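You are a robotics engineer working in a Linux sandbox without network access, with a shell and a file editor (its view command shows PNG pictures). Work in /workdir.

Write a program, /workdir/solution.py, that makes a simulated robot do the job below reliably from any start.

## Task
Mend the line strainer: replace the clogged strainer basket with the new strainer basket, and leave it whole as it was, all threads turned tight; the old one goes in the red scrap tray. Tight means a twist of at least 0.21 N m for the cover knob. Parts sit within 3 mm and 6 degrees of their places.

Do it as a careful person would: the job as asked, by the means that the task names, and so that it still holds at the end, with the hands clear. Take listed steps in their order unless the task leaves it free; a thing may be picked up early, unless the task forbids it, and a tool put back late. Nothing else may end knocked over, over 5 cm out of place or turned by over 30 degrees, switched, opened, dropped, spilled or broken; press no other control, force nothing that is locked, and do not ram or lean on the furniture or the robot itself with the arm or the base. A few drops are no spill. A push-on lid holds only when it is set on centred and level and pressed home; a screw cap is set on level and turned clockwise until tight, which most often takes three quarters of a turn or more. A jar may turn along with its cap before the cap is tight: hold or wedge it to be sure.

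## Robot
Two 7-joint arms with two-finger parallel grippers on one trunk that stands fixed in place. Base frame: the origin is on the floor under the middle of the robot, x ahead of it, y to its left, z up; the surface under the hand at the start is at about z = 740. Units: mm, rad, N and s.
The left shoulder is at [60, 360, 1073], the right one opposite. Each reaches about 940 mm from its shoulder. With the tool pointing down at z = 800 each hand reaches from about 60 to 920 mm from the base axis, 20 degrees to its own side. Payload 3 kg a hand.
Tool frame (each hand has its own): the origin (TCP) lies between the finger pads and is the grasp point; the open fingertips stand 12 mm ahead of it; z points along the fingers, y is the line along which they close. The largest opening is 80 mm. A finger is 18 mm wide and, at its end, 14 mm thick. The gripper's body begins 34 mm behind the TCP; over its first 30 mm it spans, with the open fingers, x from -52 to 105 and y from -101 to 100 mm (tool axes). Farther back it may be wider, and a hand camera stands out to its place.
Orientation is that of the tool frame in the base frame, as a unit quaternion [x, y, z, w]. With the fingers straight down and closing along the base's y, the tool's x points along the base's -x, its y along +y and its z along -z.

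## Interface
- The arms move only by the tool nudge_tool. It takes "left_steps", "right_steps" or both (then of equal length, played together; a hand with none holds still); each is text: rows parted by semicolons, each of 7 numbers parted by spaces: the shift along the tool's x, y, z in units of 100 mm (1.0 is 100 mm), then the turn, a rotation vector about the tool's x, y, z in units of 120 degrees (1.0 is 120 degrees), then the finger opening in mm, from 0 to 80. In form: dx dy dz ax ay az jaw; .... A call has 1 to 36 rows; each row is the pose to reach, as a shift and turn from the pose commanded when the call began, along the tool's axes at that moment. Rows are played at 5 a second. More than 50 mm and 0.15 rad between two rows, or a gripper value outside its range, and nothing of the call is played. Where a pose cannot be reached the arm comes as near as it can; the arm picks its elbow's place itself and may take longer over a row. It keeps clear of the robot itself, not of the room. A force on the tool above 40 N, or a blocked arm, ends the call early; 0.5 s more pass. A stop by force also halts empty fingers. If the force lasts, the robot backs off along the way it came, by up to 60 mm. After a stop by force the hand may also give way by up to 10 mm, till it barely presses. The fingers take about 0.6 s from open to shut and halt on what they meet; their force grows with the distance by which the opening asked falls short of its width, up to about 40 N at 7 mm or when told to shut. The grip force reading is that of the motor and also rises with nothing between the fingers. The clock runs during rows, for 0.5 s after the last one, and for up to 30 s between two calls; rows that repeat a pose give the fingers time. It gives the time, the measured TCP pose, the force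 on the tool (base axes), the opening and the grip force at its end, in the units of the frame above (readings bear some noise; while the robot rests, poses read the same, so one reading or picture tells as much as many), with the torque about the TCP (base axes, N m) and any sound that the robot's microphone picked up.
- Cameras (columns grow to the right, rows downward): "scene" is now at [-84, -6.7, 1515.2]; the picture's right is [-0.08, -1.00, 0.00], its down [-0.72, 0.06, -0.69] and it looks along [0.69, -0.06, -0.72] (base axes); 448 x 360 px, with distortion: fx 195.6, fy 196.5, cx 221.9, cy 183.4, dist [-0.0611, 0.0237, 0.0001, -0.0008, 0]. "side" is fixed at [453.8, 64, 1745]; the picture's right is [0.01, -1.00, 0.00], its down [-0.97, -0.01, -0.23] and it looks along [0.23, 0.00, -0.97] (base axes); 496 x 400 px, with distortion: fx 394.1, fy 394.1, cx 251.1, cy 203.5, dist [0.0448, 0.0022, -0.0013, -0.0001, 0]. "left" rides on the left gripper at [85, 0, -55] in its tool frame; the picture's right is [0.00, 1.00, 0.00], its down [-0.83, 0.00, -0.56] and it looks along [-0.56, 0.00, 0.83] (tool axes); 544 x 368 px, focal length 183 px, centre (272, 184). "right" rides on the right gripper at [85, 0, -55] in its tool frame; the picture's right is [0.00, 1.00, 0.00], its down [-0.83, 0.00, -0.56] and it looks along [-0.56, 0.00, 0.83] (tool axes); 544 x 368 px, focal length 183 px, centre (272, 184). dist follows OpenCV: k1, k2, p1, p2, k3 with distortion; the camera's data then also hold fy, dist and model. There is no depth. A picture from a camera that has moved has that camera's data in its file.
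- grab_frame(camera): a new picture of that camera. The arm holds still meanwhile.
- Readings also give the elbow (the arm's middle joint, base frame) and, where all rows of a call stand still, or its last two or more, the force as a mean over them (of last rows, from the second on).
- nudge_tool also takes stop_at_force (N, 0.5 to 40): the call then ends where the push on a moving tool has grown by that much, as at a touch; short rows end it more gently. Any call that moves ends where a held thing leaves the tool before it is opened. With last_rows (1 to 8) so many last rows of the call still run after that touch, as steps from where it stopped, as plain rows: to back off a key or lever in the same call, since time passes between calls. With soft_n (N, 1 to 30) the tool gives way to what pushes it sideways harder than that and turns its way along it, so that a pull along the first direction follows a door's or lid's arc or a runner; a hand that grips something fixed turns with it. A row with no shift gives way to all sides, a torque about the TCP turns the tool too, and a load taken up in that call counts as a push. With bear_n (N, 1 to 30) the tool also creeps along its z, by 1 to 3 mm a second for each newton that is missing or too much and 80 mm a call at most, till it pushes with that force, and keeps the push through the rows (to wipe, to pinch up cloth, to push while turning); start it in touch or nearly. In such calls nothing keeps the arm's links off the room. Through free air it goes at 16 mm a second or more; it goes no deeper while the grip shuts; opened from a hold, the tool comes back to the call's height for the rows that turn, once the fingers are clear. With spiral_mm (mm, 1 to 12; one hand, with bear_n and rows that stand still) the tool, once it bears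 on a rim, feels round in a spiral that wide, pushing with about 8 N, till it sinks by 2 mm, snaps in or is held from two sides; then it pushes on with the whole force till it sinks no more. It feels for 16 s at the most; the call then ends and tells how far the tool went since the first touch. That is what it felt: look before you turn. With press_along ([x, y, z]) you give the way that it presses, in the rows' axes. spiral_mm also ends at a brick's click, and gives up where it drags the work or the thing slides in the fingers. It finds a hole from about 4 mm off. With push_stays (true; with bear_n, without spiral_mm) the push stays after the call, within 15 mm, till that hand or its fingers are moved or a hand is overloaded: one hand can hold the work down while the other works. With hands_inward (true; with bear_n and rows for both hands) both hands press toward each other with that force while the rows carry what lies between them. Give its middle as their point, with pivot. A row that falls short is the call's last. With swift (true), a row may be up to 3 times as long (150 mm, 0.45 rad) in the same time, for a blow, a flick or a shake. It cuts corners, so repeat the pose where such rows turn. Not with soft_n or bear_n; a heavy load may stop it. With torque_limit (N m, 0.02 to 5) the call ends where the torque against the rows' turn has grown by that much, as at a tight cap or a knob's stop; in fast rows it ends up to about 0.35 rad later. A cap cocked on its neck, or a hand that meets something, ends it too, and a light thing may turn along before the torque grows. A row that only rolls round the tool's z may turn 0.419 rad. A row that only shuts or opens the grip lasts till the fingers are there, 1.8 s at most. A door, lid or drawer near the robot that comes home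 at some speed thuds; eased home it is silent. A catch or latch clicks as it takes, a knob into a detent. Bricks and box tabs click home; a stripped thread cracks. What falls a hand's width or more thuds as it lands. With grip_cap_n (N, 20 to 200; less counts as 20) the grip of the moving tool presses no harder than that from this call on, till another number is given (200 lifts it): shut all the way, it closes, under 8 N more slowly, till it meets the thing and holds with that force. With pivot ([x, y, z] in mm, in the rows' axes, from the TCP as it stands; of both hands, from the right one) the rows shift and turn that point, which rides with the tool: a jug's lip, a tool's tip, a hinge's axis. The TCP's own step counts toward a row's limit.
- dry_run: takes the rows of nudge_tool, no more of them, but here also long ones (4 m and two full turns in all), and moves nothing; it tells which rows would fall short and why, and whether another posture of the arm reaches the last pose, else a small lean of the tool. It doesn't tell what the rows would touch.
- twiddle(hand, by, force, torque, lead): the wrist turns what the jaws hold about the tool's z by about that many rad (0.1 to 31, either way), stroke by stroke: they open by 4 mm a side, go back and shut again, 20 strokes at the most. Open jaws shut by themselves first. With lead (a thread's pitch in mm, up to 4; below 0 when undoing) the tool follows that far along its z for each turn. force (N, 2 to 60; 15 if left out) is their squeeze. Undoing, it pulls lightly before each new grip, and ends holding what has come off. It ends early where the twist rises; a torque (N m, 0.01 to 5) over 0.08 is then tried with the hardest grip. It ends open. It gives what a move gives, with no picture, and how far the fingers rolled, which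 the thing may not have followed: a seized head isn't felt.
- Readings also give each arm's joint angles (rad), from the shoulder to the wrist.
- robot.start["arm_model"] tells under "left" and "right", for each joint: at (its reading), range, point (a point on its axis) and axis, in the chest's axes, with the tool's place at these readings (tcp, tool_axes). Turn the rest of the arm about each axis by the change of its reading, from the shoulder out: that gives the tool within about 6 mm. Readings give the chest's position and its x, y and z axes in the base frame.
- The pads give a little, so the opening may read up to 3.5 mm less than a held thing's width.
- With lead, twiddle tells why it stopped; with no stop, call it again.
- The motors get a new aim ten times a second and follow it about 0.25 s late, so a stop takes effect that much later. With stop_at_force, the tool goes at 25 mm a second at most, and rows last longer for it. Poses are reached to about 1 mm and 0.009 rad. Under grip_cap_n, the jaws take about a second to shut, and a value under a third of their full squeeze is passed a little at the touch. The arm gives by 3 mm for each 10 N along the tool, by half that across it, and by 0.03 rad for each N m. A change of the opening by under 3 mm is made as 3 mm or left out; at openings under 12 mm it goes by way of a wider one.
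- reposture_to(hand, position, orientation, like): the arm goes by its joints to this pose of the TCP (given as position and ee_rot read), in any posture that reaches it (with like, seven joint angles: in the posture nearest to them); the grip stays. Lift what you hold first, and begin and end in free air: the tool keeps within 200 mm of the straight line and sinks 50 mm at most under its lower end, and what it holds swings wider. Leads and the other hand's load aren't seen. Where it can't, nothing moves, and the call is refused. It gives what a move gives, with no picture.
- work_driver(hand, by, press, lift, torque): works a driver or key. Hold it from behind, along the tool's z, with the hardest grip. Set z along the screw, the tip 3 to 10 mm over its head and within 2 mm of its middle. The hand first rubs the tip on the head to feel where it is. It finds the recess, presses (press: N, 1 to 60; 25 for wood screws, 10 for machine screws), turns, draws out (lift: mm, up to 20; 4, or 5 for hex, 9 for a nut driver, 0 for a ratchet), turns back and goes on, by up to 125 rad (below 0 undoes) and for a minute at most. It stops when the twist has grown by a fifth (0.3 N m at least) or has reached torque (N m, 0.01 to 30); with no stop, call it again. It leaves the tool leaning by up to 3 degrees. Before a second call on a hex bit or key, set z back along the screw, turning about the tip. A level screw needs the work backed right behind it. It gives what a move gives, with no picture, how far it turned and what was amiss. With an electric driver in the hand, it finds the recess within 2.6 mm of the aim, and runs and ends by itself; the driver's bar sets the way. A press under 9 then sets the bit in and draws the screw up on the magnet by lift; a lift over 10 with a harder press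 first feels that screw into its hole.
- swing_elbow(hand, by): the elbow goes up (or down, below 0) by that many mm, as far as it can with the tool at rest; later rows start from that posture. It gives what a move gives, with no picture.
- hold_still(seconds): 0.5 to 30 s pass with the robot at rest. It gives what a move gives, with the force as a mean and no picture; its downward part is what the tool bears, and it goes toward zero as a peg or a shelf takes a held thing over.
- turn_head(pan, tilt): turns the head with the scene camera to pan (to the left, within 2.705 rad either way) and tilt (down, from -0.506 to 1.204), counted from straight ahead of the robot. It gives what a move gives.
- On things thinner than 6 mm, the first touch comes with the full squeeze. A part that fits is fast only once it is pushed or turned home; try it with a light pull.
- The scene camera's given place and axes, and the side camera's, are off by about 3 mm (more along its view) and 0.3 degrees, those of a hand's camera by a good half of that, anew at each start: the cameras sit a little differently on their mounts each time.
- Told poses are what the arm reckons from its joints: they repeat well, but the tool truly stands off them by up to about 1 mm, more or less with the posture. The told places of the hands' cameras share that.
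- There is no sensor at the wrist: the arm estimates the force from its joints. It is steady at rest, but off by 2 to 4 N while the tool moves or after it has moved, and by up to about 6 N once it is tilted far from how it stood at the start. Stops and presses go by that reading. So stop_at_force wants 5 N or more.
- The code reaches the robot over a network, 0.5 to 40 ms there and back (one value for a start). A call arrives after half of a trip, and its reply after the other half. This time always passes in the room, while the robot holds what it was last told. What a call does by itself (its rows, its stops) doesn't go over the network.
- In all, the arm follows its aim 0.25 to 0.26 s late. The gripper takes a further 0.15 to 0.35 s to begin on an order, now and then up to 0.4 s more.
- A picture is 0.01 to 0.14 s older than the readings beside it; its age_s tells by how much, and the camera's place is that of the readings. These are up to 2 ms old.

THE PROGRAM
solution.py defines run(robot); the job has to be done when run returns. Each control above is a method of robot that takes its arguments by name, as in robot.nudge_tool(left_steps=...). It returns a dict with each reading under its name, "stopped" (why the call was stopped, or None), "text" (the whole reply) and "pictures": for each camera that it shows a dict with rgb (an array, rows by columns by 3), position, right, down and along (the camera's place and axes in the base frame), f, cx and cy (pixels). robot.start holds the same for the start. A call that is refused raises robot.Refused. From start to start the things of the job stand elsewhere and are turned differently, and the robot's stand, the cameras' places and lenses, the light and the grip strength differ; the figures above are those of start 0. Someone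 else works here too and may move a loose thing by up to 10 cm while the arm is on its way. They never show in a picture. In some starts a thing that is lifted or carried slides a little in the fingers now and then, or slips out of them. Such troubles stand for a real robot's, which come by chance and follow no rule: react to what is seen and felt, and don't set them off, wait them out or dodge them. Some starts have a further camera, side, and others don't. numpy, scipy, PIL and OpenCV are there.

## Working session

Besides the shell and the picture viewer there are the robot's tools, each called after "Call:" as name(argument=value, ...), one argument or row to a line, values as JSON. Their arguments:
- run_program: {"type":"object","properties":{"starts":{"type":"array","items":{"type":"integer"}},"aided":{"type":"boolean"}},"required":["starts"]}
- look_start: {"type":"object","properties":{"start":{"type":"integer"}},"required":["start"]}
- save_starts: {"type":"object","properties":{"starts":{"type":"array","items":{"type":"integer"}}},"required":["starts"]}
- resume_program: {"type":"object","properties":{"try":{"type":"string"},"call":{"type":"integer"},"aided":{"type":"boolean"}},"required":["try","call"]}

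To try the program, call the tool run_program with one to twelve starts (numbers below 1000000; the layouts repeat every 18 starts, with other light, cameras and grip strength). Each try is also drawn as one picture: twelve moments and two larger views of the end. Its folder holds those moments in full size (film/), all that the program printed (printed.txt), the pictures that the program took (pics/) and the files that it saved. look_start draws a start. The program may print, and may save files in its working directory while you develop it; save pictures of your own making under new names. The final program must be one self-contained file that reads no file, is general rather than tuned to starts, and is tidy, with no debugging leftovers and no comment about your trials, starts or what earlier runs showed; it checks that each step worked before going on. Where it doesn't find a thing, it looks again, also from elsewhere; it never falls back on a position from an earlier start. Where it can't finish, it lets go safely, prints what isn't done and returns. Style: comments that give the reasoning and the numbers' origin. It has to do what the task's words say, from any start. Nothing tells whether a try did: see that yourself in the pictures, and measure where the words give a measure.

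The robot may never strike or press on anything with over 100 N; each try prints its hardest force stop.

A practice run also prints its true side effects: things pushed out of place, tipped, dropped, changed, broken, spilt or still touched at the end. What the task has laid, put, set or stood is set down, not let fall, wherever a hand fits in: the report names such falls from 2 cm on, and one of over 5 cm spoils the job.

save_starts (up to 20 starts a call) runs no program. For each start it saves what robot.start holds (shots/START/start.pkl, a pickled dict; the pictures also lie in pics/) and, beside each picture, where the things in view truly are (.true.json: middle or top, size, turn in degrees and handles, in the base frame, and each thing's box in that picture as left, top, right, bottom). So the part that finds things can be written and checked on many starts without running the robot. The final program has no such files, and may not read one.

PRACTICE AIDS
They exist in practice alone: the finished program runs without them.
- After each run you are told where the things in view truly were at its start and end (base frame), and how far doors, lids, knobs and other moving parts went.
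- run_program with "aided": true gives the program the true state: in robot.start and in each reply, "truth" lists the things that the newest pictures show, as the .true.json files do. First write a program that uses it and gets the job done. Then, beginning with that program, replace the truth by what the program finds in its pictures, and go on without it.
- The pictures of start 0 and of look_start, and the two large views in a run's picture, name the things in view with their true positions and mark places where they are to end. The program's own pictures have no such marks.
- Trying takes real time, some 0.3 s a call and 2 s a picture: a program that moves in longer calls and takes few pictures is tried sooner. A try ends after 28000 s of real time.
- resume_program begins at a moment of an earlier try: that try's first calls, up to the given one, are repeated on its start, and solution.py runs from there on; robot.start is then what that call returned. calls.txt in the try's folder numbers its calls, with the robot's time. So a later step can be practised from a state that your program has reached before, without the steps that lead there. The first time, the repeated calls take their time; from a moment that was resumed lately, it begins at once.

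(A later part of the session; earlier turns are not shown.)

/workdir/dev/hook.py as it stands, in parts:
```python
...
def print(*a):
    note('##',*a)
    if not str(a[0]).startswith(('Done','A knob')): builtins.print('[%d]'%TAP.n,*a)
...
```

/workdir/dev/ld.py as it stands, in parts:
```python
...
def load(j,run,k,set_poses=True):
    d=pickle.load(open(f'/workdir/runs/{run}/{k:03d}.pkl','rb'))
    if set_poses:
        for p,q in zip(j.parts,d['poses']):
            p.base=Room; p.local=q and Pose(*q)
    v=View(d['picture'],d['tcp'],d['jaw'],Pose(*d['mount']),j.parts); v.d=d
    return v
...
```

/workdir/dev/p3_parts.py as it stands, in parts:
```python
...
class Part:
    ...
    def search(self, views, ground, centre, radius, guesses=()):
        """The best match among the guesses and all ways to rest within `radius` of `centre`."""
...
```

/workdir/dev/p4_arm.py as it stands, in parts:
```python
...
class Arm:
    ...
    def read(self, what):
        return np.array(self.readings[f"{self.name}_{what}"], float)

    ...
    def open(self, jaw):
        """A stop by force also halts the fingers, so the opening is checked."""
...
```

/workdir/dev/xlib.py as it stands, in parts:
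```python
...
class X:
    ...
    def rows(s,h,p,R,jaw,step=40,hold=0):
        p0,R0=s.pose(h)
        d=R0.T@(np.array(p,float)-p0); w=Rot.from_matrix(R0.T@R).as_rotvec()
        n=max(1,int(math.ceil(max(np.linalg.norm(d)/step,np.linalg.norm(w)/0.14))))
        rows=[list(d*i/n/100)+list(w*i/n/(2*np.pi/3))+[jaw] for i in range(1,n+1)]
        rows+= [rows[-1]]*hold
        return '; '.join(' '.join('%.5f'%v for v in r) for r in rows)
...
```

```bash
cd /workdir && sed -n 1,40p runs/018_start12/out.txt | cut -c1-160; awk '$1>=78 && $1<=96 {print; getline; print}' runs/018_start12/log.txt | sed -E 's/ q\[[^]]*, ([-0-9.]+)\]/ q\1/' | cut -c1-220
```

```text
[0 t0]   search scrap tray pic 0 s0.83 f107 [ 854.  -132.2  740. ] y79.1 t0.0 err [-0.  -3.2 -0.5] truetilt 0 13s
[0 t0]   search housing pic 0 s0.56 f278 [771.4  98.4 740. ] y89.7 t0.0  87s
[0 t0]   search leaflet pic 0 s0.76 f125 [1006.4  227.6  740. ] y95.5 t0.0  1s
[0 t0]   search new basket pic 0 s0.69 f142 [649.8  55.4 740. ] y0.0 t0.0 err [ 0.8 -3.6  0.7] truetilt 0 1s
[6 t44]   accept housing pic 2 True s0.73 f843 [770.1  99.4 740. ] y90.1 t0.0 err [ 0.1 -0.6 -0.2] truetilt 0
[6 t44]   accept knob pic 2 True s0.90 f133 [769.8 157.5 842.5] y92.1 t0.0 err [-0.2 -0.5 -0.8] truetilt 0
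[54 t138]   accept housing pic 4 True s0.77 f846 [769.9  99.4 740. ] y90.2 t0.0 err [-0.1 -0.6 -0.2] truetilt 0
[54 t138]   accept knob pic 4 True s0.81 f123 [769.7 157.6 848.7] y90.2 t0.0 err [-0.3 -0.4 -0.6] truetilt 0
[54 t138]  route knob left lean 0->0 roll 0.0->-0.6 h 15.0 to [769.9 239.4 740. ] y60.2 t0.0 1.3s
[56 t143]   accept housing pic 5 True s0.76 f392 [769.6  99.6 740. ] y90.3 t0.0 err [-0.4 -0.4 -0.2] truetilt 0
[56 t143]   accept knob pic 5 True s0.94 f72 [769.5 157.7 848.7] y90.3 t0.0 err [-0.5 -0.3 -0.6] truetilt 0
[64 t155]   grip knob pic 6 d [ 0.  -0.1  0.2] rot [ 0. -0. -0.] err [-0.  -0.9 -0.8] truetilt 0
[66 t160]   let go knob off [ 0.6 -0.   0. ] F [ 1.5 -1.4  2.2]
[69 t163]   accept knob pic 7 True s0.97 f61 [769.2 239.5 740. ] y60.2 t0.0 err [ 0.2 -0.5 -0.3] truetilt 0
[69 t163] ## Done: take off the first knob
[73 t172]   accept housing pic 9 True s0.66 f730 [769.3  99.  740. ] y90.5 t0.0 err [-0.7 -1.  -0.2] truetilt 0
[73 t172]   accept knob pic 9 True s0.88 f130 [769.7  41.3 842.8] y90.5 t0.0 err [-0.3 -0.7 -0.5] truetilt 0
[90 t198] ## Trying again: the fingers missed the knob
[97 t217]   accept housing pic 11 False s0.12 f132 [768.   99.8 740. ] y92.0 t0.0 err [-20.   16.8  -0.2] truetilt 0
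[101 t230]   search housing pic 13 s0.69 f508 [788.8  83.  740. ] y91.6 t0.0 err [ 0.8 -0.   6. ] truetilt 0 8s
[105 t251]   search housing pic 15 s0.58 f620 [788.7  83.6 740. ] y91.0 t0.0 err [0.7 0.6 6. ] truetilt 0 2s
[105 t251]   accept housing pic 15 True s0.58 f620 [788.7  83.6 740. ] y91.0 t0.0 err [ 0.7  0.6 -0.2] truetilt 0
[109 t260]   accept housing pic 17 False s0.49 f646 [788.4  83.5 740. ] y91.9 t0.0 err [ 0.4  0.5 -0.2] truetilt 0
[114 t268]   search housing pic 19 s0.70 f516 [788.5  83.2 740. ] y91.3 t0.0 err [0.5 0.2 6. ] truetilt 0 10s
[118 t290]   search housing pic 21 s0.55 f591 [788.4  83.7 740. ] y91.1 t0.0 err [0.4 0.7 6. ] truetilt 0 2s
[118 t290]   accept housing pic 21 True s0.55 f591 [788.4  83.7 740. ] y91.1 t0.0 err [ 0.4  0.7 -0.2] truetilt 0
[122 t299]   accept housing pic 23 False s0.49 f648 [788.6  83.2 740. ] y91.8 t0.0 err [ 0.6  0.2 -0.2] truetilt 0
[127 t308]   search housing pic 25 s0.67 f495 [788.3  83.3 740. ] y91.3 t0.0 err [0.3 0.3 6. ] truetilt 0 9s
[131 t328]   search housing pic 27 s0.56 f605 [788.7  83.6 740. ] y91.1 t0.0 err [0.7 0.6 6. ] truetilt 0 2s
[131 t328]   accept housing pic 27 True s0.56 f605 [788.7  83.6 740. ] y91.1 t0.0 err [ 0.7  0.6 -0.2] truetilt 0
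[135 t338]   accept housing pic 29 False s0.47 f619 [788.6  83.3 740. ] y91.8 t0.0 err [ 0.6  0.3 -0.2] truetilt 0
[135 t338] ## Trying again: the knob isn't where it was seen
[142 t350]   search housing pic 31 s0.67 f492 [788.4  83.  740. ] y91.3 t0.0 err [0.4 0.  6. ] truetilt 0 11s
[146 t372]   search housing pic 33 s0.57 f611 [788.6  83.4 740. ] y91.0 t0.0 err [0.6 0.4 6. ] truetilt 0 2s
[146 t372]   accept housing pic 33 True s0.57 f611 [788.6  83.4 740. ] y91.0 t0.0 err [ 0.6  0.4 -0.2] truetilt 0
[150 t381]   accept housing pic 35 False s0.47 f634 [788.3  83.5 740. ] y91.7 t0.0 err [ 0.3  0.5 -0.2] truetilt 0
[155 t389]   search housing pic 37 s0.68 f502 [788.2  83.1 740. ] y91.2 t0.0 err [0.2 0.1 6. ] truetilt 0 7s
[159 t409]   search housing pic 39 s0.57 f610 [788.5  83.4 740. ] y91.2 t0.0 err [0.5 0.4 6. ] truetilt 0 2s
[159 t409]   accept housing pic 39 True s0.57 f610 [788.5  83.4 740. ] y91.2 t0.0 err [ 0.5  0.4 -0.2] truetilt 0
[163 t418]   accept housing pic 41 False s0.49 f651 [788.4  83.3 740. ] y91.8 t0.0 err [ 0.4  0.3 -0.2] truetilt 0
78 t178.4 l r1  p[770.2, 41.2, 857.2] F[0.6, 0.3, 2.8] T[-0.11, -0.1, 0.02] w40.6 q-2.94 
      newket[649, 59, 789] y-154 t0 strver[770, 100, 853] y-90 t0 covnob[769, 240, 749] y-152 t0 covnob[770, 42, 852] y-90 t0 string[770, 100, 799] y-90 t0 redray[854, -129, 755] y-101 t0 lealet[1004, 226, 873] y-85 t0
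79 t179.3 l r2  p[770.0, 41.1, 857.6] F[1.1, -0.5, 1.0] T[0.0, -0.04, -0.05] w40.6 q-3.28 
      newket[649, 59, 789] y-154 t0 strver[770, 100, 853] y-90 t0 covnob[769, 240, 749] y-152 t0 covnob[770, 42, 852] y-90 t0 string[770, 100, 799] y-90 t0 redray[854, -129, 755] y-101 t0 lealet[1004, 226, 873] y-85 t0
80 t180.4 l r3  p[770.1, 41.2, 856.5] F[-0.4, -0.9, 0.9] T[0.01, -0.23, -0.05] w40.6 q-3.28 
      newket[649, 59, 789] y-154 t0 strver[770, 100, 853] y-90 t0 covnob[769, 240, 749] y-152 t0 covnob[770, 42, 852] y-90 t0 string[770, 100, 799] y-90 t0 redray[854, -129, 755] y-101 t0 lealet[1004, 226, 873] y-85 t0
81 t181.5 l r1  p[769.9, 41.3, 855.6] F[0.4, -1.0, 2.1] T[0.0, -0.1, -0.04] w30.7 q-3.28 
      newket[649, 59, 789] y-154 t0 strver[770, 100, 853] y-90 t0 covnob[769, 240, 749] y-152 t0 covnob[770, 42, 852] y-90 t0 string[770, 100, 799] y-90 t0 redray[854, -129, 755] y-101 t0 lealet[1004, 226, 873] y-85 t0
82 t184.8 l r14  p[769.9, 41.2, 856.3] F[6.6, -2.5, 1.3] T[-0.04, 0.39, -0.06] w30.5 q1.85 
      newket[649, 59, 789] y-154 t0 strver[770, 100, 853] y-90 t0 covnob[769, 240, 749] y-152 t0 covnob[770, 42, 853] y-139 t0 string[770, 100, 799] y-90 t0 redray[854, -129, 755] y-101 t0 lealet[1004, 226, 873] y-85 t0
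83 t186.7 l r1  p[769.9, 41.2, 856.3] F[0.0, -0.2, 0.9] T[-0.02, -0.08, -0.09] w38.4 q1.85 
      newket[649, 59, 789] y-154 t0 strver[770, 100, 853] y-90 t0 covnob[769, 240, 749] y-152 t0 covnob[770, 42, 853] y-139 t0 string[770, 100, 799] y-90 t0 redray[854, -129, 755] y-101 t0 lealet[1004, 226, 873] y-85 t0
84 t189.7 l r15  p[765.2, 37.0, 855.6] F[1.5, 0.4, 2.1] T[-0.03, 0.15, -0.04] w38.4 q-2.23 stopped in row 13 (left hand): the force on the tool passed its limit at 40 N (the readings are from after the stop); the command
      newket[649, 59, 789] y-154 t0 strver[782, 98, 853] y-82 t0 covnob[769, 240, 749] y-152 t0 covnob[789, 39, 853] y-153 t0 string[781, 97, 799] y-82 t0 redray[854, -129, 755] y-101 t0 lealet[1004, 226, 873] y-85 t0
85 t192.6 l r12  p[772.0, 45.8, 857.1] F[0.2, 7.9, 1.2] T[0.0, -0.16, 0.06] w39.6 q-3.29 
      newket[649, 59, 789] y-154 t0 strver[782, 98, 853] y-82 t0 covnob[769, 240, 749] y-152 t0 covnob[789, 39, 853] y-179 t0 string[781, 97, 799] y-82 t0 redray[854, -129, 755] y-101 t0 lealet[1004, 226, 873] y-85 t0
86 t193.7 l r3  p[770.7, 45.1, 857.3] F[2.4, 13.2, 1.7] T[0.2, -0.04, 0.19] w40.3 q-3.28 
      newket[649, 59, 789] y-154 t0 strver[782, 97, 853] y-82 t0 covnob[769, 240, 749] y-152 t0 covnob[789, 39, 853] y-175 t0 string[781, 96, 799] y-82 t0 redray[854, -129, 755] y-101 t0 lealet[1004, 226, 873] y-85 t0
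87 t194.8 l r3  p[769.8, 40.9, 858.5] F[3.5, 15.9, 2.6] T[-0.11, 0.06, 0.2] w40.3 q-3.28 
      newket[649, 59, 789] y-154 t0 strver[784, 93, 853] y-86 t0 covnob[769, 240, 749] y-152 t0 covnob[788, 34, 853] y-177 t0 string[783, 92, 799] y-86 t0 redray[854, -129, 755] y-101 t0 lealet[1004, 226, 873] y-85 t0
88 t195.9 l r3  p[769.8, 41.0, 858.5] F[3.2, 15.3, 3.9] T[-0.1, 0.04, 0.17] w40.3 q-3.28 
      newket[649, 59, 789] y-154 t0 strver[784, 93, 853] y-86 t0 covnob[769, 240, 749] y-152 t0 covnob[788, 34, 853] y-177 t0 string[783, 92, 799] y-86 t0 redray[854, -129, 755] y-101 t0 lealet[1004, 226, 873] y-85 t0
89 t197.1 l r1  p[765.0, 35.7, 858.5] F[-8.2, 10.3, 6.2] T[-0.15, 0.1, -0.01] w0.0 q-3.29 
      newket[649, 59, 789] y-154 t0 strver[789, 85, 853] y-89 t0 covnob[769, 240, 749] y-152 t0 covnob[789, 26, 853] y-94 t0 string[788, 84, 799] y-89 t0 redray[854, -129, 755] y-101 t0 lealet[1004, 226, 873] y-85 t0
90 t197.8 l r1  p[765.0, 35.7, 858.5] F[-8.4, 10.3, 6.1] T[-0.13, 0.07, -0.02] w0.0 q-3.29 
      newket[649, 59, 789] y-154 t0 strver[789, 85, 853] y-89 t0 covnob[769, 240, 749] y-152 t0 covnob[789, 26, 853] y-94 t0 string[788, 84, 799] y-89 t0 redray[854, -129, 755] y-101 t0 lealet[1004, 226, 873] y-85 t0
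91 t199.7 l r7  p[765.9, 33.1, 928.2] F[-0.5, -1.3, 0.0] T[0.13, -0.04, -0.01] w0.0 q-3.3 
      newket[649, 59, 789] y-154 t0 strver[789, 84, 853] y-89 t0 covnob[769, 240, 749] y-152 t0 covnob[789, 25, 853] y-90 t0 string[788, 83, 799] y-89 t0 redray[854, -129, 755] y-101 t0 lealet[1004, 226, 873] y-85 t0
93 t203.5 l r1  p[766.0, 33.1, 928.1] F[-0.4, -1.3, 0.0] T[0.13, -0.03, -0.01] w40.1 q-3.3 
      newket[649, 59, 789] y-154 t0 strver[789, 84, 853] y-89 t0 covnob[769, 240, 749] y-152 t0 covnob[789, 25, 853] y-90 t0 string[788, 83, 799] y-89 t0 redray[854, -129, 755] y-101 t0 lealet[1004, 226, 873] y-85 t0
94 t210.7 l r33  p[769.5, 41.4, 896.6] F[-0.2, -0.1, 2.0] T[-0.15, 0.04, -0.04] w40.1 q0.03 
      newket[649, 59, 789] y-154 t0 strver[789, 84, 853] y-89 t0 covnob[769, 240, 749] y-152 t0 covnob[789, 25, 853] y-90 t0 string[788, 83, 799] y-89 t0 redray[854, -129, 755] y-101 t0 lealet[1004, 226, 873] y-85 t0
96 t217.1 l r29  p[769.6, 41.1, 897.2] F[-0.2, 1.1, -0.2] T[-0.17, -0.09, 0.04] w40.1 q-2.94 
      newket[649, 59, 789] y-154 t0 strver[789, 84, 853] y-89 t0 covnob[769, 240, 749] y-152 t0 covnob[789, 25, 853] y-90 t0 string[788, 83, 799] y-89 t0 redray[854, -129, 755] y-101 t0 lealet[1004, 226, 873] y-85 t0
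```

```bash
cd /workdir && grep -h "twist\|tight at" runs/018_start18/out.txt runs/018_start1/out.txt | cut -c1-100; awk '$1>=335 && $1<=386 {print; getline; if (match($0,/covnob\[[^]]*\] y[-0-9]+ t[0-9]+ covnob\[[^]]*\] y[-0-9]+/)) print "      " substr($0,RSTART,RLENGTH)}' runs/018_start18/log.txt | sed -E 's/ p\[[^]]*\]//; s/ q\[[^]]*, ([-0-9.]+)\]/ q\1/' | cut -c1-140 | grep -v '^    ' 
```

```text
[261 t515]   twist None zero 0.05 h 104.3
[284 t546]   twist 0.335 zero 0.04 h 103.4
[289 t556] ## A knob is tight at 0.34 N m.
[366 t726]   twist None zero 0.05 h 104.3
[381 t750]   twist 0.3779166666666667 zero 0.04 h 103.4
[386 t760] ## A knob is tight at 0.38 N m.
[261 t510]   twist None zero 0.03 h 104.0
[262 t519]   twist None zero 0.03 h 103.2
[279 t538]   twist 0.3491666666666667 zero 0.03 h 103.1
[284 t547] ## A knob is tight at 0.35 N m.
[351 t663]   twist None zero 0.06 h 104.0
[369 t691]   twist 0.36124999999999996 zero 0.05 h 103.1
[374 t701] ## A knob is tight at 0.36 N m.
335 t670.3 l r14 torq=0.3 F[-0.8, 0.4, 1.3] T[-0.01, -0.04, -0.04] w30.4 q-3.16 
336 t671.7 l r1  F[-0.6, 0.0, 1.4] T[0.0, -0.02, -0.01] w38.4 q-3.15 
337 t675.2 l r15  F[-0.1, 0.8, 0.6] T[0.1, 0.03, -0.03] w38.4 q1.81 
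338 t676.3 l r3  F[-0.2, 0.9, 0.6] T[0.1, 0.06, 0.11] w38.4 q1.8 
339 t677.4 l r1  F[-2.3, 1.2, 0.8] T[0.06, 0.08, 0.15] w31.3 q1.8 
340 t680.7 l r14 torq=0.3 F[-1.5, 3.7, 0.1] T[0.03, -0.23, 0.01] w31.3 q-3.15 
341 t681.8 l r1  F[-0.9, 0.9, 0.0] T[0.1, -0.08, 0.04] w39.3 q-3.15 
342 t685.3 l r15  F[1.0, 1.4, 1.1] T[0.03, 0.07, 0.05] w39.3 q1.81 
343 t686.4 l r3  F[0.3, 0.9, 0.9] T[-0.07, 0.09, 0.12] w39.3 q1.81 
344 t687.5 l r1  F[0.4, 1.0, 1.0] T[-0.05, 0.1, 0.13] w31.1 q1.81 
345 t690.9 l r14 torq=0.3 F[-0.8, 2.1, 0.4] T[0.0, 0.05, -0.05] w31.1 q-3.15 
346 t692.0 l r1  F[0.0, 1.1, 0.6] T[-0.07, 0.02, -0.03] w39.1 q-3.15 
347 t695.5 l r15  F[0.0, 0.1, 0.9] T[0.06, 0.14, -0.04] w39.1 q1.82 
348 t696.6 l r3  F[-0.6, 0.4, 1.0] T[0.08, 0.02, 0.05] w39.1 q1.81 
349 t697.7 l r1  F[0.7, 0.5, 0.8] T[0.11, 0.01, -0.06] w30.6 q1.81 
350 t702.6 l r14 torq=0.3 F[-3.4, 0.2, 0.3] T[0.0, -0.03, 0.04] w30.4 q-3.16 
351 t703.5 l r1  F[-0.1, 1.1, -0.1] T[0.13, 0.07, 0.06] w38.4 q-3.15 
352 t707.0 l r15  F[0.1, 0.6, 0.1] T[0.02, 0.13, 0.03] w38.4 q1.81 
353 t708.1 l r3  F[-0.1, 0.3, 0.5] T[0.09, 0.07, 0.08] w38.4 q1.81 
354 t709.2 l r3  F[-1.0, 0.6, 0.0] T[0.02, -0.12, 0.02] w38.4 q1.8 
355 t710.3 l r1  F[-1.3, 0.8, 0.1] T[0.01, -0.11, 0.06] w31.3 q1.8 
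356 t713.6 l r14 torq=0.3 F[-0.9, 2.6, 1.3] T[0.11, 0.1, -0.01] w31.3 q-3.15 
357 t715.0 l r1  F[0.5, 0.2, 1.4] T[0.12, 0.08, -0.03] w39.3 q-3.14 
358 t718.5 l r15  F[0.1, 0.3, 0.1] T[0.06, 0.11, 0.04] w39.3 q1.81 
359 t719.7 l r3  F[0.3, 0.3, -0.2] T[0.06, 0.12, 0.04] w39.3 q1.81 
360 t720.6 l r1  F[1.1, 0.3, -0.2] T[0.05, 0.09, 0.04] w30.9 q1.81 
361 t721.5 l r2  F[-1.1, 1.1, 0.8] T[0.04, -0.03, 0.26] w30.9 q1.77 
362 t722.4 l r2  F[0.9, 0.4, -0.1] T[0.19, 0.02, 0.19] w30.9 q1.74 
363 t723.3 l r2  F[1.7, -0.6, -0.1] T[0.25, 0.14, -0.01] w30.9 q1.7 
364 t724.2 l r2  F[0.0, -0.6, 0.2] T[0.23, -0.01, 0.06] w30.9 q1.67 
365 t725.1 l r2  F[-0.5, 0.1, 0.5] T[0.15, 0.05, -0.01] w30.9 q1.63 
366 t726.0 l r2  F[1.7, -0.4, 0.5] T[0.12, 0.13, 0.2] w30.9 q1.59 
367 t733.9 l r33 torq=0.3 F[0.1, -0.6, 0.8] T[0.22, -0.19, 0.17] w30.9 q-3.14 
368 t735.7 l r1  F[-0.3, 0.1, 0.7] T[0.13, 0.08, 0.07] w38.9 q-3.15 
369 t739.2 l r15  F[0.7, 0.6, 0.8] T[0.14, 0.34, 0.08] w38.9 q1.82 
370 t740.3 l r3  F[0.7, 0.7, 1.2] T[0.12, 0.26, 0.13] w38.9 q1.82 
371 t741.5 l r1  F[-1.2, 1.8, 3.4] T[0.12, 0.33, -0.14] w30.8 q1.82 
372 t742.4 l r2  F[-1.2, 1.6, 2.0] T[0.05, -0.12, 0.15] w30.6 q1.78 
373 t743.3 l r2  F[4.3, 1.5, 0.7] T[-0.04, 0.06, 0.32] w30.6 q1.75 
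374 t744.2 l r2  F[-3.5, 2.2, 3.5] T[-0.07, 0.1, 0.18] w30.6 q1.71 
375 t745.1 l r2  F[5.2, 0.5, -0.1] T[0.04, 0.6, 0.27] w30.6 q1.68 
376 t746.0 l r2  F[0.5, 1.3, 0.9] T[0.12, 0.62, 0.29] w30.6 q1.64 
377 t746.9 l r2  F[0.3, 1.5, 1.5] T[0.12, 0.52, 0.26] w30.6 q1.61 
378 t747.8 l r2  F[4.6, 0.3, 0.4] T[0.09, 0.17, 0.38] w30.6 q1.57 
379 t748.7 l r2  F[-3.2, 1.7, 1.8] T[-0.31, -0.31, 0.41] w30.6 q1.53 
380 t749.6 l r2  F[1.7, 1.2, 0.6] T[-0.08, -0.41, 0.33] w30.6 q1.5 
381 t750.5 l r2  F[-3.1, 1.6, 3.1] T[-0.07, -0.21, 0.56] w30.6 q1.46 
382 t751.9 l r1  F[0.0, 0.8, 1.2] T[0.01, -0.03, 0.13] w38.6 q1.45 
383 t753.5 l r5  F[-0.4, 0.3, 1.2] T[-0.02, -0.1, 0.01] w38.6 q1.46 
385 t759.9 l r29  F[1.0, 0.6, 0.7] T[-0.04, 0.13, -0.01] w38.6 q-1.44 
```

```bash
cd /workdir && cat > lg2.sh <<'E'
#!/bin/bash
# lg2.sh run from to : compact log with housing and knob truth
python3 - "$@" <<'P'
import sys,re
L=open('/workdir/runs/%s/log.txt'%sys.argv[1]).read().split('\n'); a,b=int(sys.argv[2]),int(sys.argv[3]); keys=sys.argv[4:] or ['string','covnob']
for l,t in zip(L[::2],L[1::2]):
    if a<=int(l.split()[0])<=b:
        l=re.sub(r' q\[[^]]*, ([-0-9.]+)\]',r' q\1',l).replace(', ',',')
        print(l[:150],'|',' '.join(m.replace(', ',',') for k in keys for m in re.findall(k+r'\[[^]]*\] y-?\d+ t\d+',t)).replace('string','H').replace('covnob','K').replace(' t0',''))
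P
E
chmod +x lg2.sh; ./lg2.sh 018_start18 255 287 | sed -E 's/ p\[[^]]*\]//'; grep -A1 "^8[345] " runs/018_start12/log.txt | grep -v "^  " | cut -c1-420; sed -n 83,86p runs/018_start12/calls.txt | cut -c1-200
```

```text
255 t509.0 l r3  F[-1.0,0.6,1.1] T[-0.01,0.07,-0.02] w39.3 q1.84  | H[718,49,799] y-91 K[719,190,749] y178 K[717,-9,853] y160
256 t510.1 l r1  F[1.2,-0.5,1.2] T[-0.01,-0.03,-0.1] w30.8 q1.85  | H[718,49,799] y-91 K[719,190,749] y178 K[717,-9,853] y160
257 t511.0 l r2  F[-0.5,1.0,3.3] T[-0.09,-0.01,-0.1] w30.8 q1.81  | H[718,49,799] y-91 K[719,190,749] y178 K[717,-9,853] y157
258 t511.9 l r2  F[-0.9,2.4,3.7] T[-0.27,-0.08,0.11] w30.8 q1.78  | H[718,49,799] y-91 K[719,190,749] y178 K[717,-9,853] y155
259 t512.9 l r2  F[-1.7,2.3,4.8] T[-0.11,-0.15,0.09] w30.6 q1.74  | H[718,49,799] y-91 K[719,190,749] y178 K[717,-9,853] y153
260 t513.8 l r2  F[-2.7,2.2,5.0] T[0.02,-0.21,-0.02] w30.6 q1.7  | H[718,49,799] y-91 K[719,190,749] y178 K[717,-9,853] y150
261 t514.7 l r2  F[-2.1,2.2,4.6] T[-0.03,-0.06,0.09] w30.6 q1.67  | H[718,49,799] y-91 K[719,190,749] y178 K[717,-9,853] y148
262 t521.8 l r33 torq=0.3 F[-0.3,3.6,1.5] T[-0.24,0.38,0.29] w30.4 q-3.2  | H[718,49,799] y-91 K[719,190,749] y178 K[717,-9,852] y-152
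263 t522.9 l r1  F[-0.3,1.6,0.2] T[0.01,0.06,0.07] w38.4 q-3.21  | H[718,49,799] y-91 K[719,190,749] y178 K[717,-9,852] y-153
264 t526.4 l r15  F[-0.1,0.2,0.9] T[0.08,-0.06,-0.05] w38.4 q1.85  | H[718,49,799] y-91 K[719,190,749] y178 K[717,-9,852] y-153
265 t527.5 l r3  F[-0.3,0.1,0.9] T[0.09,-0.07,-0.08] w38.4 q1.84  | H[718,49,799] y-91 K[719,190,749] y178 K[717,-9,852] y-153
266 t528.6 l r3  F[-0.2,0.0,0.7] T[0.21,0.07,-0.05] w38.4 q1.86  | H[718,49,799] y-91 K[719,190,749] y178 K[717,-9,852] y-153
267 t529.7 l r3  F[-0.6,-0.2,0.6] T[0.01,0.05,-0.02] w38.4 q1.85  | H[718,49,799] y-91 K[719,190,749] y178 K[717,-9,852] y-153
268 t530.8 l r1  F[-2.8,0.4,1.6] T[0.1,0.3,-0.08] w31.1 q1.84  | H[718,49,799] y-91 K[719,190,749] y178 K[717,-9,852] y-153
269 t531.7 l r2  F[-5.3,1.3,3.6] T[0.04,-0.26,0.05] w31.1 q1.81  | H[718,49,799] y-91 K[719,190,749] y178 K[717,-9,852] y-154
270 t532.6 l r2  F[2.4,-0.5,1.0] T[-0.05,-0.15,0.21] w31.1 q1.78  | H[718,49,799] y-91 K[719,190,749] y178 K[717,-9,852] y-156
271 t533.5 l r2  F[3.1,-0.2,1.0] T[0.06,-0.15,0.35] w30.9 q1.74  | H[718,49,799] y-91 K[719,190,749] y178 K[717,-9,852] y-158
272 t534.5 l r2  F[0.4,0.4,1.2] T[0.12,-0.3,0.06] w30.9 q1.7  | H[718,49,799] y-91 K[719,190,749] y178 K[717,-9,852] y-158
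273 t535.4 l r2  F[0.8,-0.2,0.9] T[0.05,0.2,0.15] w30.6 q1.66  | H[718,49,799] y-91 K[719,190,749] y178 K[717,-9,852] y-158
274 t536.3 l r2  F[-5.9,1.8,3.5] T[-0.02,-0.07,0.34] w30.4 q1.63  | H[718,49,799] y-91 K[719,190,749] y178 K[717,-9,852] y-159
275 t537.2 l r2  F[-3.0,1.3,1.4] T[-0.04,-0.41,0.13] w30.4 q1.59  | H[718,49,799] y-91 K[719,190,749] y178 K[717,-9,852] y-161
276 t538.2 l r2  F[0.8,-0.7,1.0] T[0.04,0.27,0.38] w30.6 q1.55  | H[718,49,799] y-91 K[719,190,749] y178 K[717,-9,852] y-163
277 t539.1 l r2  F[-5.6,1.5,1.1] T[-0.09,-0.4,0.17] w30.4 q1.52  | H[718,49,799] y-91 K[719,190,749] y178 K[717,-9,852] y-164
278 t540.1 l r2  F[-6.7,1.4,1.0] T[-0.15,-0.35,0.25] w30.6 q1.49  | H[718,49,799] y-91 K[719,190,749] y178 K[717,-9,852] y-167
279 t541.0 l r2  F[-3.5,-0.6,1.2] T[0.34,0.42,0.29] w30.6 q1.45  | H[718,49,799] y-91 K[719,190,749] y178 K[717,-9,852] y-169
280 t541.9 l r2  F[-2.3,-0.6,1.2] T[0.25,0.4,0.25] w30.6 q1.42  | H[718,49,799] y-91 K[719,190,749] y178 K[717,-9,852] y-170
281 t542.8 l r2  F[-7.8,3.1,2.2] T[-0.26,-0.13,0.41] w30.6 q1.38  | H[718,49,799] y-91 K[719,190,749] y178 K[717,-9,852] y-172
282 t543.7 l r2  F[-3.2,-1.0,0.5] T[0.34,0.15,0.28] w30.6 q1.34  | H[718,49,799] y-91 K[719,190,749] y178 K[717,-9,852] y-174
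283 t544.6 l r2  F[-4.9,-0.5,0.1] T[0.43,0.3,0.42] w30.6 q1.31  | H[718,49,799] y-91 K[719,190,749] y178 K[717,-9,852] y-176
284 t545.5 l r2  F[-8.0,1.3,-0.1] T[-0.29,-0.29,0.39] w30.6 q1.27  | H[718,49,799] y-91 K[719,190,749] y178 K[717,-9,852] y-178
285 t547.8 l r1  F[-1.1,0.0,-0.3] T[0.08,0.02,0.08] w38.6 q1.27  | H[718,49,799] y-91 K[719,190,749] y178 K[717,-9,852] y-178
286 t549.3 l r5  F[-0.6,-0.3,0.3] T[0.13,-0.05,-0.08] w38.6 q1.25  | H[718,49,799] y-91 K[719,190,749] y178 K[717,-9,852] y-178
83 t186.7 l r1  p[769.9, 41.2, 856.3] F[0.0, -0.2, 0.9] T[-0.02, -0.08, -0.09] w38.4 q[-0.23, 1.02, 0.22, 1.11, 1.85] 
84 t189.7 l r15  p[765.2, 37.0, 855.6] F[1.5, 0.4, 2.1] T[-0.03, 0.15, -0.04] w38.4 q[0.45, 1.04, -0.43, 1.13, -2.23] stopped in row 13 (left hand): the force on the tool passed its limit at 40 N (the readings are from after the stop); the commanded pose is now the measured one
85 t192.6 l r12  p[772.0, 45.8, 857.1] F[0.2, 7.9, 1.2] T[0.0, -0.16, 0.06] w39.6 q[0.59, 1.01, -0.57, 1.17, -3.29] 
83 186.7 s nudge_tool
84 189.7 s nudge_tool
85 192.6 s nudge_tool
86 193.7 s nudge_tool
```

```bash
cd /workdir && cat > dev/tw.py <<'E'
import sys,re,numpy as np
for run in sys.argv[1:]:
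    L=open('/workdir/runs/%s/log.txt'%run).read().split('\n'); rows={int(l.split()[0]):(l,t) for l,t in zip(L[::2],L[1::2])}
    for m in re.finditer(r'\[(\d+) t\d+\]   twist (0\.\d\d)\d* zero (\S+)',open('/workdir/runs/%s/out.txt'%run).read()):
        n=int(m[1]); s=[]
        for k in range(n-17,n+2):
            if k not in rows: continue
            l,t=rows[k]; p=np.array(eval(re.search(r' p(\[[^]]*\])',l)[1])); K=[(np.array(eval(a)),int(b)) for a,b in re.findall(r'covnob(\[[^]]*\]) y(-?\d+)',t)]
            if not K: continue
            y=min(K,key=lambda q:np.linalg.norm(q[0]-p))[1]; w=float(re.search(r' w(\S+)',l)[1])
            s.append('%d:%s'%(y,'open' if w>35 else '%.0f'%(100*(eval(re.search(r' T(\[[^]]*\])',l)[1])[2]-float(m[3])))))
        print(run,m[2],' '.join(s))
E
python3 dev/tw.py 018_start{1,11,15,18,21}; python3 - <<'E'
import pickle
d=pickle.load(open('/workdir/runs/018_start1/030.pkl','rb'))
for t in d['truth']:
    if 'knob' in t['name']: print(t)
E
```

```text
018_start1 0.34 -140:23 -140:open -140:open -140:open -140:open -140:2 -142:18 -144:8 -146:16 -148:14 -151:13 -153:23 -155:15 -157:14 -159:20 -161:40 -163:34 -165:46 -165:open
018_start1 0.36 -142:11 -142:open -142:open -142:open -142:-6 -144:7 -145:6 -146:19 -146:10 -146:0 -147:20 -148:16 -150:21 -152:15 -154:34 -156:37 -158:38 -160:37 -160:open
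018_start11 0.37 -156:14 -158:16 -158:13 -159:5 -159:0 -159:8 -161:29 -162:4 -164:8 -166:17 -168:32 -170:35 -172:20 -174:10 -176:35 -178:34 -180:39 179:40 178:open
018_start11 0.34 21:-8 19:3 81:3 80:open 80:open 80:open 80:-12 78:0 76:-3 73:-6 71:-8 69:6 -159:-4 -161:29 -163:28 -165:15 -167:55 -169:40 -169:open
018_start15 0.38 -146:-2 -148:-3 -150:22 -152:17 -154:25 -156:13 -158:40 -158:26 -159:16 -159:22 -159:28 -159:6 -159:5 -159:9 -160:41 -161:49 -163:24 -165:40 -165:open
018_start15 0.41 94:8 91:11 89:15 87:15 84:14 82:13 80:0 78:3 76:-7 -146:-7 -148:19 -149:25 -151:19 -153:15 -155:21 -157:50 -159:43 -161:52 -161:open
018_start18 0.33 -153:open -153:-12 -154:1 -156:17 -158:31 -158:2 -158:11 -159:30 -161:9 -163:34 -164:13 -167:21 -169:25 -170:21 -172:37 -174:24 -176:38 -178:35 -178:open
018_start18 0.37 102:2 99:-5 97:16 160:13 160:open 160:open 160:open 160:-18 160:11 159:28 157:14 155:23 153:25 151:22 149:34 147:37 145:29 143:52 143:open
018_start21 0.35 -126:5 -128:8 -131:-2 -133:8 -133:open -133:open -133:open -133:-15 -135:9 -137:3 -139:6 -141:19 -144:-29 -155:-21 -156:33 -158:28 -160:38 -162:41 -162:open
018_start21 0.40 -113:5 -115:-16 -117:2 -120:-3 -122:-2 -124:-4 -139:-13 -141:20 -143:4 -144:12 -147:27 -149:15 -151:28 -152:31 -154:44 -156:21 -158:35 -160:64 -160:open
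{'name': 'cover knob', 'centre': [720.0, 240.0, 749.0], 'size': [32.0, 32.0, 18.0], 'yaw': -170.0, 'tilt': 0, 'foot_top_z': [740.0, 758.0]}
{'name': 'cover knob', 'centre': [720.0, 42.0, 858.0], 'size': [32.0, 32.0, 18.0], 'yaw': -125.0, 'tilt': 0, 'foot_top_z': [849.0, 867.0]}
```

```bash
cd /workdir && for s in "11 160 215" "15 155 200" "21 150 195"; do set -- $s; echo "== $1"; awk -v a=$2 -v b=$3 '{n=substr($1,2)+0} n>=a && n<=b' runs/018_start$1/out.txt | cut -c1-150; done; ./lg2.sh 018_start11 168 182 cloket | cut -c1-230
```

```text
== 11
[162 t397]   grip cover pic 25 d [ 0.5  0.1 -1.3] rot [ 0.1 -0.2  0.4] err [-0.9  0.2 -1. ] truetilt 0
[164 t400]   let go cover off [ 0.1 -0.1 -1.3] F [-0.3  1.8 -5.4]
[167 t402]   accept cover pic 26 True s0.83 f329 [598.9 189.2 740. ] y90.2 t0.0 err [-1.1  0.2 -0. ] truetilt 0
[167 t402] ## Done: take off the cover
[167 t402]  route clogged basket right lean 0->0 roll -0.0->0.1 h 91.0 to [ 706.8 -135.5  744. ] y84.6 t0.0 0.6s
[171 t413]   accept housing pic 27 True s0.90 f426 [719.3  50.3 740. ] y90.2 t0.0 err [-0.7  0.3 -0.2] truetilt 0
[171 t413]   accept clogged basket pic 27 True s0.94 f46 [719.1  50.1 762. ] y90.2 t0.0 err [-0.9  0.1  0.7] truetilt 0
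[176 t422] ## Trying again: the clogged basket doesn't come free
[184 t437]   search clogged basket pic 29 s0.66 f131 [718.   50.3 767.5] y89.7 t0.3 err [-1.9  0.   6.2] truetilt 0 8s
[188 t455]   search clogged basket pic 31 s0.66 f188 [716.9  48.6 767.4] y93.2 t0.0 err [-3.1 -1.4  6.1] truetilt 0 1s
[188 t455]   accept clogged basket pic 31 True s0.66 f188 [716.9  48.6 767.4] y93.2 t0.0 err [-3.1 -1.4  6.1] truetilt 0
[188 t455]  route clogged basket right lean 0->0 roll 0.0->0.1 h 91.0 to [ 706.8 -135.5  744. ] y84.6 t0.0 0.6s
[190 t463]   accept housing pic 32 True s0.85 f447 [719.1  50.3 740. ] y90.2 t0.0 err [-0.9  0.3 -0.2] truetilt 0
[190 t463]   accept clogged basket pic 32 True s0.73 f104 [716.6  48.6 767.4] y93.1 t0.0 err [-3.4 -1.4  6.1] truetilt 0
[197 t477]   grip clogged basket pic 33 d [ 2.5  1.8 -2.5] rot [ 1.  -1.4  0. ] err [-1.8 -0.7  2.4] truetilt 0
[197 t477]   accept scrap tray pic 33 True s0.81 f139 [ 706.9 -134.   740. ] y84.5 t0.0 err [-1.1  1.  -0.5] truetilt 0
[199 t479]   grip clogged basket pic 34 d [ 0.2  0.2 -0.2] rot [ 0.  0. -0.] err [-2.  -0.   2.7] truetilt 2
[199 t479]   let go clogged basket off [0.2 1.  3. ] F [ 1.1 -0.4  2.3]
[202 t482]   accept clogged basket pic 35 True s0.85 f173 [ 706.9 -133.1  744. ] y84.5 t0.0 err [-1.1  0.9  0.7] truetilt 0
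[202 t482] ## Done: put the clogged basket in the scrap tray
[202 t482]  route new basket right lean 0->0 roll 0.1->-0.0 h 91.0 to [719.1  50.3 762. ] y-14.8 t0.0 0.9s
[204 t485]   accept new basket pic 36 True s0.91 f189 [587.4  54.1 740. ] y0.0 t0.0 err [-0.6  1.1  0.7] truetilt 0
[211 t496]   grip new basket pic 37 d [ 1.3  0.7 -0.4] rot [ 0.5 -0.8  0. ] err [ 0.2  0.8 -0.8] truetilt 0
[211 t496]   accept housing pic 37 True s0.87 f244 [719.6  50.5 740. ] y90.3 t0.0 err [-0.4  0.5 -0.2] truetilt 0
[214 t505]   let go new basket off [ 0.2  0.2 -0.3] F [-3.3  2.2  1.8]
== 15
[157 t333]   accept cover pic 17 True s0.85 f345 [580.  139.3 740. ] y89.9 t0.0 err [-1.   0.3 -0. ] truetilt 0
[157 t333] ## Done: take off the cover
[157 t333]  route clogged basket right lean 0->0 roll 0.0->0.1 h 91.0 to [ 715.8 -205.4  744. ] y78.2 t0.0 0.6s
[161 t343]   accept housing pic 18 True s0.90 f416 [719.9  -0.2 740. ] y90.2 t0.0 err [-0.1 -0.2 -0.2] truetilt 0
[161 t343]   accept clogged basket pic 18 True s0.94 f45 [719.8  -0.3 762. ] y90.2 t0.0 err [-0.2 -0.3  0.7] truetilt 0
[166 t351] ## Trying again: the clogged basket slipped out of the fingers
[172 t362]   search clogged basket pic 20 s0.71 f137 [718.7  -1.5 766.5] y90.2 t0.0 err [-0.3 -0.5  5.2] truetilt 0 7s
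[176 t380]   search clogged basket pic 22 s0.90 f78 [719.4  -1.3 761.9] y90.2 t0.0 err [ 0.4 -0.3  0.6] truetilt 0 3s
[176 t380]   accept clogged basket pic 22 True s0.90 f78 [719.4  -1.3 761.9] y90.2 t0.0 err [ 0.4 -0.3  0.6] truetilt 0
[176 t380]  route clogged basket right lean 0->0 roll 0.0->0.1 h 91.0 to [ 715.8 -205.4  744. ] y78.2 t0.0 0.7s
[179 t390]   accept housing pic 23 True s0.90 f417 [720.   -0.3 740. ] y90.2 t0.0 err [ 0.  -0.3 -0.2] truetilt 0
[179 t390]   accept clogged basket pic 23 True s0.96 f46 [719.5  -1.2 761.9] y90.2 t0.0 err [ 0.5 -0.2  0.6] truetilt 0
[186 t405]   grip clogged basket pic 24 d [ 0.4  0.9 -0.4] rot [ 0.5 -0.2 -0. ] err [ 0.1 -0.5 -0.7] truetilt 0
[186 t405]   accept scrap tray pic 24 True s0.76 f132 [ 715.4 -205.8  740. ] y108.0 t0.0 err [-1.6 -0.8 -0.5] truetilt 0
[188 t408]   let go clogged basket off [ 0.3  0.1 -0.5] F [-1.1  1.5 -1.6]
[191 t411]   accept clogged basket pic 25 True s0.81 f165 [ 714.5 -206.   744. ] y78.0 t0.0 err [0.5 0.  0.7] truetilt 0
[191 t411] ## Done: put the clogged basket in the scrap tray
[191 t411]  route new basket right lean 0->0 roll -0.1->0.0 h 91.0 to [720.   -0.3 762. ] y0.2 t0.0 1.5s
[193 t414]   accept new basket pic 26 True s0.94 f190 [618.4  10.4 740. ] y0.0 t0.0 err [ 0.4 -0.6  0.7] truetilt 0
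[200 t425]   grip new basket pic 27 d [ 1.1  0.8 -0.4] rot [ 0.5 -0.8  0. ] err [ 0.8 -0.  -0.2] truetilt 0
[200 t425]   accept housing pic 27 True s0.84 f233 [719.9  -0.5 740. ] y90.2 t0.0 err [-0.1 -0.5 -0.2] truetilt 0
== 21
[153 t328]   accept housing pic 18 True s0.89 f417 [719.8  48.9 740. ] y90.3 t0.0 err [-0.2 -1.1 -0.2] truetilt 0
[153 t328]   accept clogged basket pic 18 True s0.96 f47 [719.8  48.8 762. ] y90.3 t0.0 err [-0.2 -1.2  0.7] truetilt 0
[158 t338] ## Trying again: the clogged basket slipped out of the fingers
[164 t349]   search clogged basket pic 20 s0.63 f122 [719.2  48.1 766.3] y90.3 t0.2 err [-0.7 -1.   5. ] truetilt 0 6s
[168 t367]   search clogged basket pic 22 s0.90 f77 [720.1  48.4 761.9] y91.6 t0.0 err [ 0.1 -0.6  0.6] truetilt 0 2s
[168 t367]   accept clogged basket pic 22 True s0.90 f77 [720.1  48.4 761.9] y91.6 t0.0 err [ 0.1 -0.6  0.6] truetilt 0
[168 t367]  route clogged basket right lean 0->0 roll -0.0->-0.0 h 91.0 to [ 613.4 -166.3  744. ] y77.5 t0.0 1.0s
[171 t377]   accept housing pic 23 True s0.91 f423 [720.   49.1 740. ] y90.3 t0.0 err [-0.  -0.9 -0.2] truetilt 0
[171 t377]   accept clogged basket pic 23 True s0.96 f46 [720.3  48.4 761.9] y91.6 t0.0 err [ 0.3 -0.6  0.6] truetilt 0
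[178 t392]   grip clogged basket pic 24 d [ 0.6  0.3 -0.3] rot [ 0.2 -0.3  0. ] err [ 0.6 -0.8 -0.6] truetilt 0
[178 t392]   accept scrap tray pic 24 True s0.84 f143 [ 612.4 -165.1  740. ] y92.4 t0.0 err [-1.6 -1.1 -0.5] truetilt 0
[180 t395]   let go clogged basket off [ 0.7  0.7 -0.3] F [-1.8 -0.7  0.5]
[183 t398]   accept clogged basket pic 25 True s0.84 f169 [ 612.  -164.9  744. ] y77.4 t0.0 err [ 0.  -0.9  0.7] truetilt 0
[183 t398] ## Done: put the clogged basket in the scrap tray
[183 t398]  route new basket left lean 0->0 roll 0.1->-0.1 h 91.0 to [720.   49.1 762. ] y-29.7 t0.0 0.4s
[187 t409]   accept new basket pic 26 True s0.87 f177 [844.6 271.2 740. ] y0.0 t0.0 err [ 1.6 -0.8  0.7] truetilt 0
[194 t421]   grip new basket pic 27 d [ 0.4 -0.3 -0.1] rot [-0.2 -0.3  0. ] err [ 0.7 -0.8  0.5] truetilt 0
[194 t421]   accept housing pic 27 True s0.84 f229 [720.5  48.9 740. ] y90.3 t0.0 err [ 0.5 -1.1 -0.2] truetilt 0
168 t404.7 r r1  p[449.5,-429.5,1000.4] F[-0.9,0.1,0.2] T[-0.01,-0.17,0.04] w33.6 q0.06  | 
169 t408.5 l r16  p[449.1,431.6,998.8] F[-0.9,0.1,-1.8] T[0.15,-0.09,0.03] w47.9 q-0.0  | 
170 t413.2 r r21  p[719.4,49.8,887.9] F[1.1,-0.4,0.3] T[0.04,-0.03,0.07] w33.6 q0.1  | 
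172 t414.6 r r3  p[719.5,50.1,886.6] F[0.5,0.2,0.6] T[0.08,-0.1,0.04] w33.6 q0.09  | cloket[720,50,811] y-90
173 t416.8 r r8 stop=6.0 p[718.6,50.1,852.8] F[-2.8,0.4,1.9] T[-0.08,-0.42,0.02] w33.6 q0.09  | cloket[720,50,811] y-90
174 t417.9 r r3  p[718.6,50.1,853.0] F[-2.8,0.5,1.9] T[-0.09,-0.43,0.02] w33.6 q0.09  | cloket[720,50,811] y-90
175 t419.0 r r1  p[719.1,49.8,853.1] F[-2.6,0.9,2.0] T[-0.14,-0.49,0.06] w13.4 q0.1  | cloket[720,50,812] y-90
176 t421.6 r r19 stop=6.0 p[719.4,50.3,894.0] F[1.2,2.9,-1.5] T[-0.17,0.01,0.0] w13.2 q0.09 stopped in row 10 (right hand): the force on the tool chan | cloket[720,50,843] y-91
177 t424.1 r r36 stop=6.0 p[719.8,50.3,862.3] F[1.5,2.4,0.2] T[-0.16,-0.02,0.11] w13.2 q0.1 stopped in row 10 (right hand): the force on the tool chan | cloket[720,50,812] y-91
178 t425.2 r r1  p[719.7,50.3,862.2] F[1.4,2.2,0.1] T[-0.19,0.04,0.11] w34.2 q0.1  | cloket[720,50,811] y-91
179 t427.1 r r7  p[719.4,50.1,930.0] F[0.2,-0.1,0.4] T[0.03,-0.13,-0.11] w34.2 q0.09  | cloket[720,50,811] y-91
181 t431.2 r r5  p[719.8,50.7,989.9] F[0.5,3.4,0.8] T[-0.31,0.0,0.02] w34.2 q0.05  | cloket[720,50,811] y-91
```

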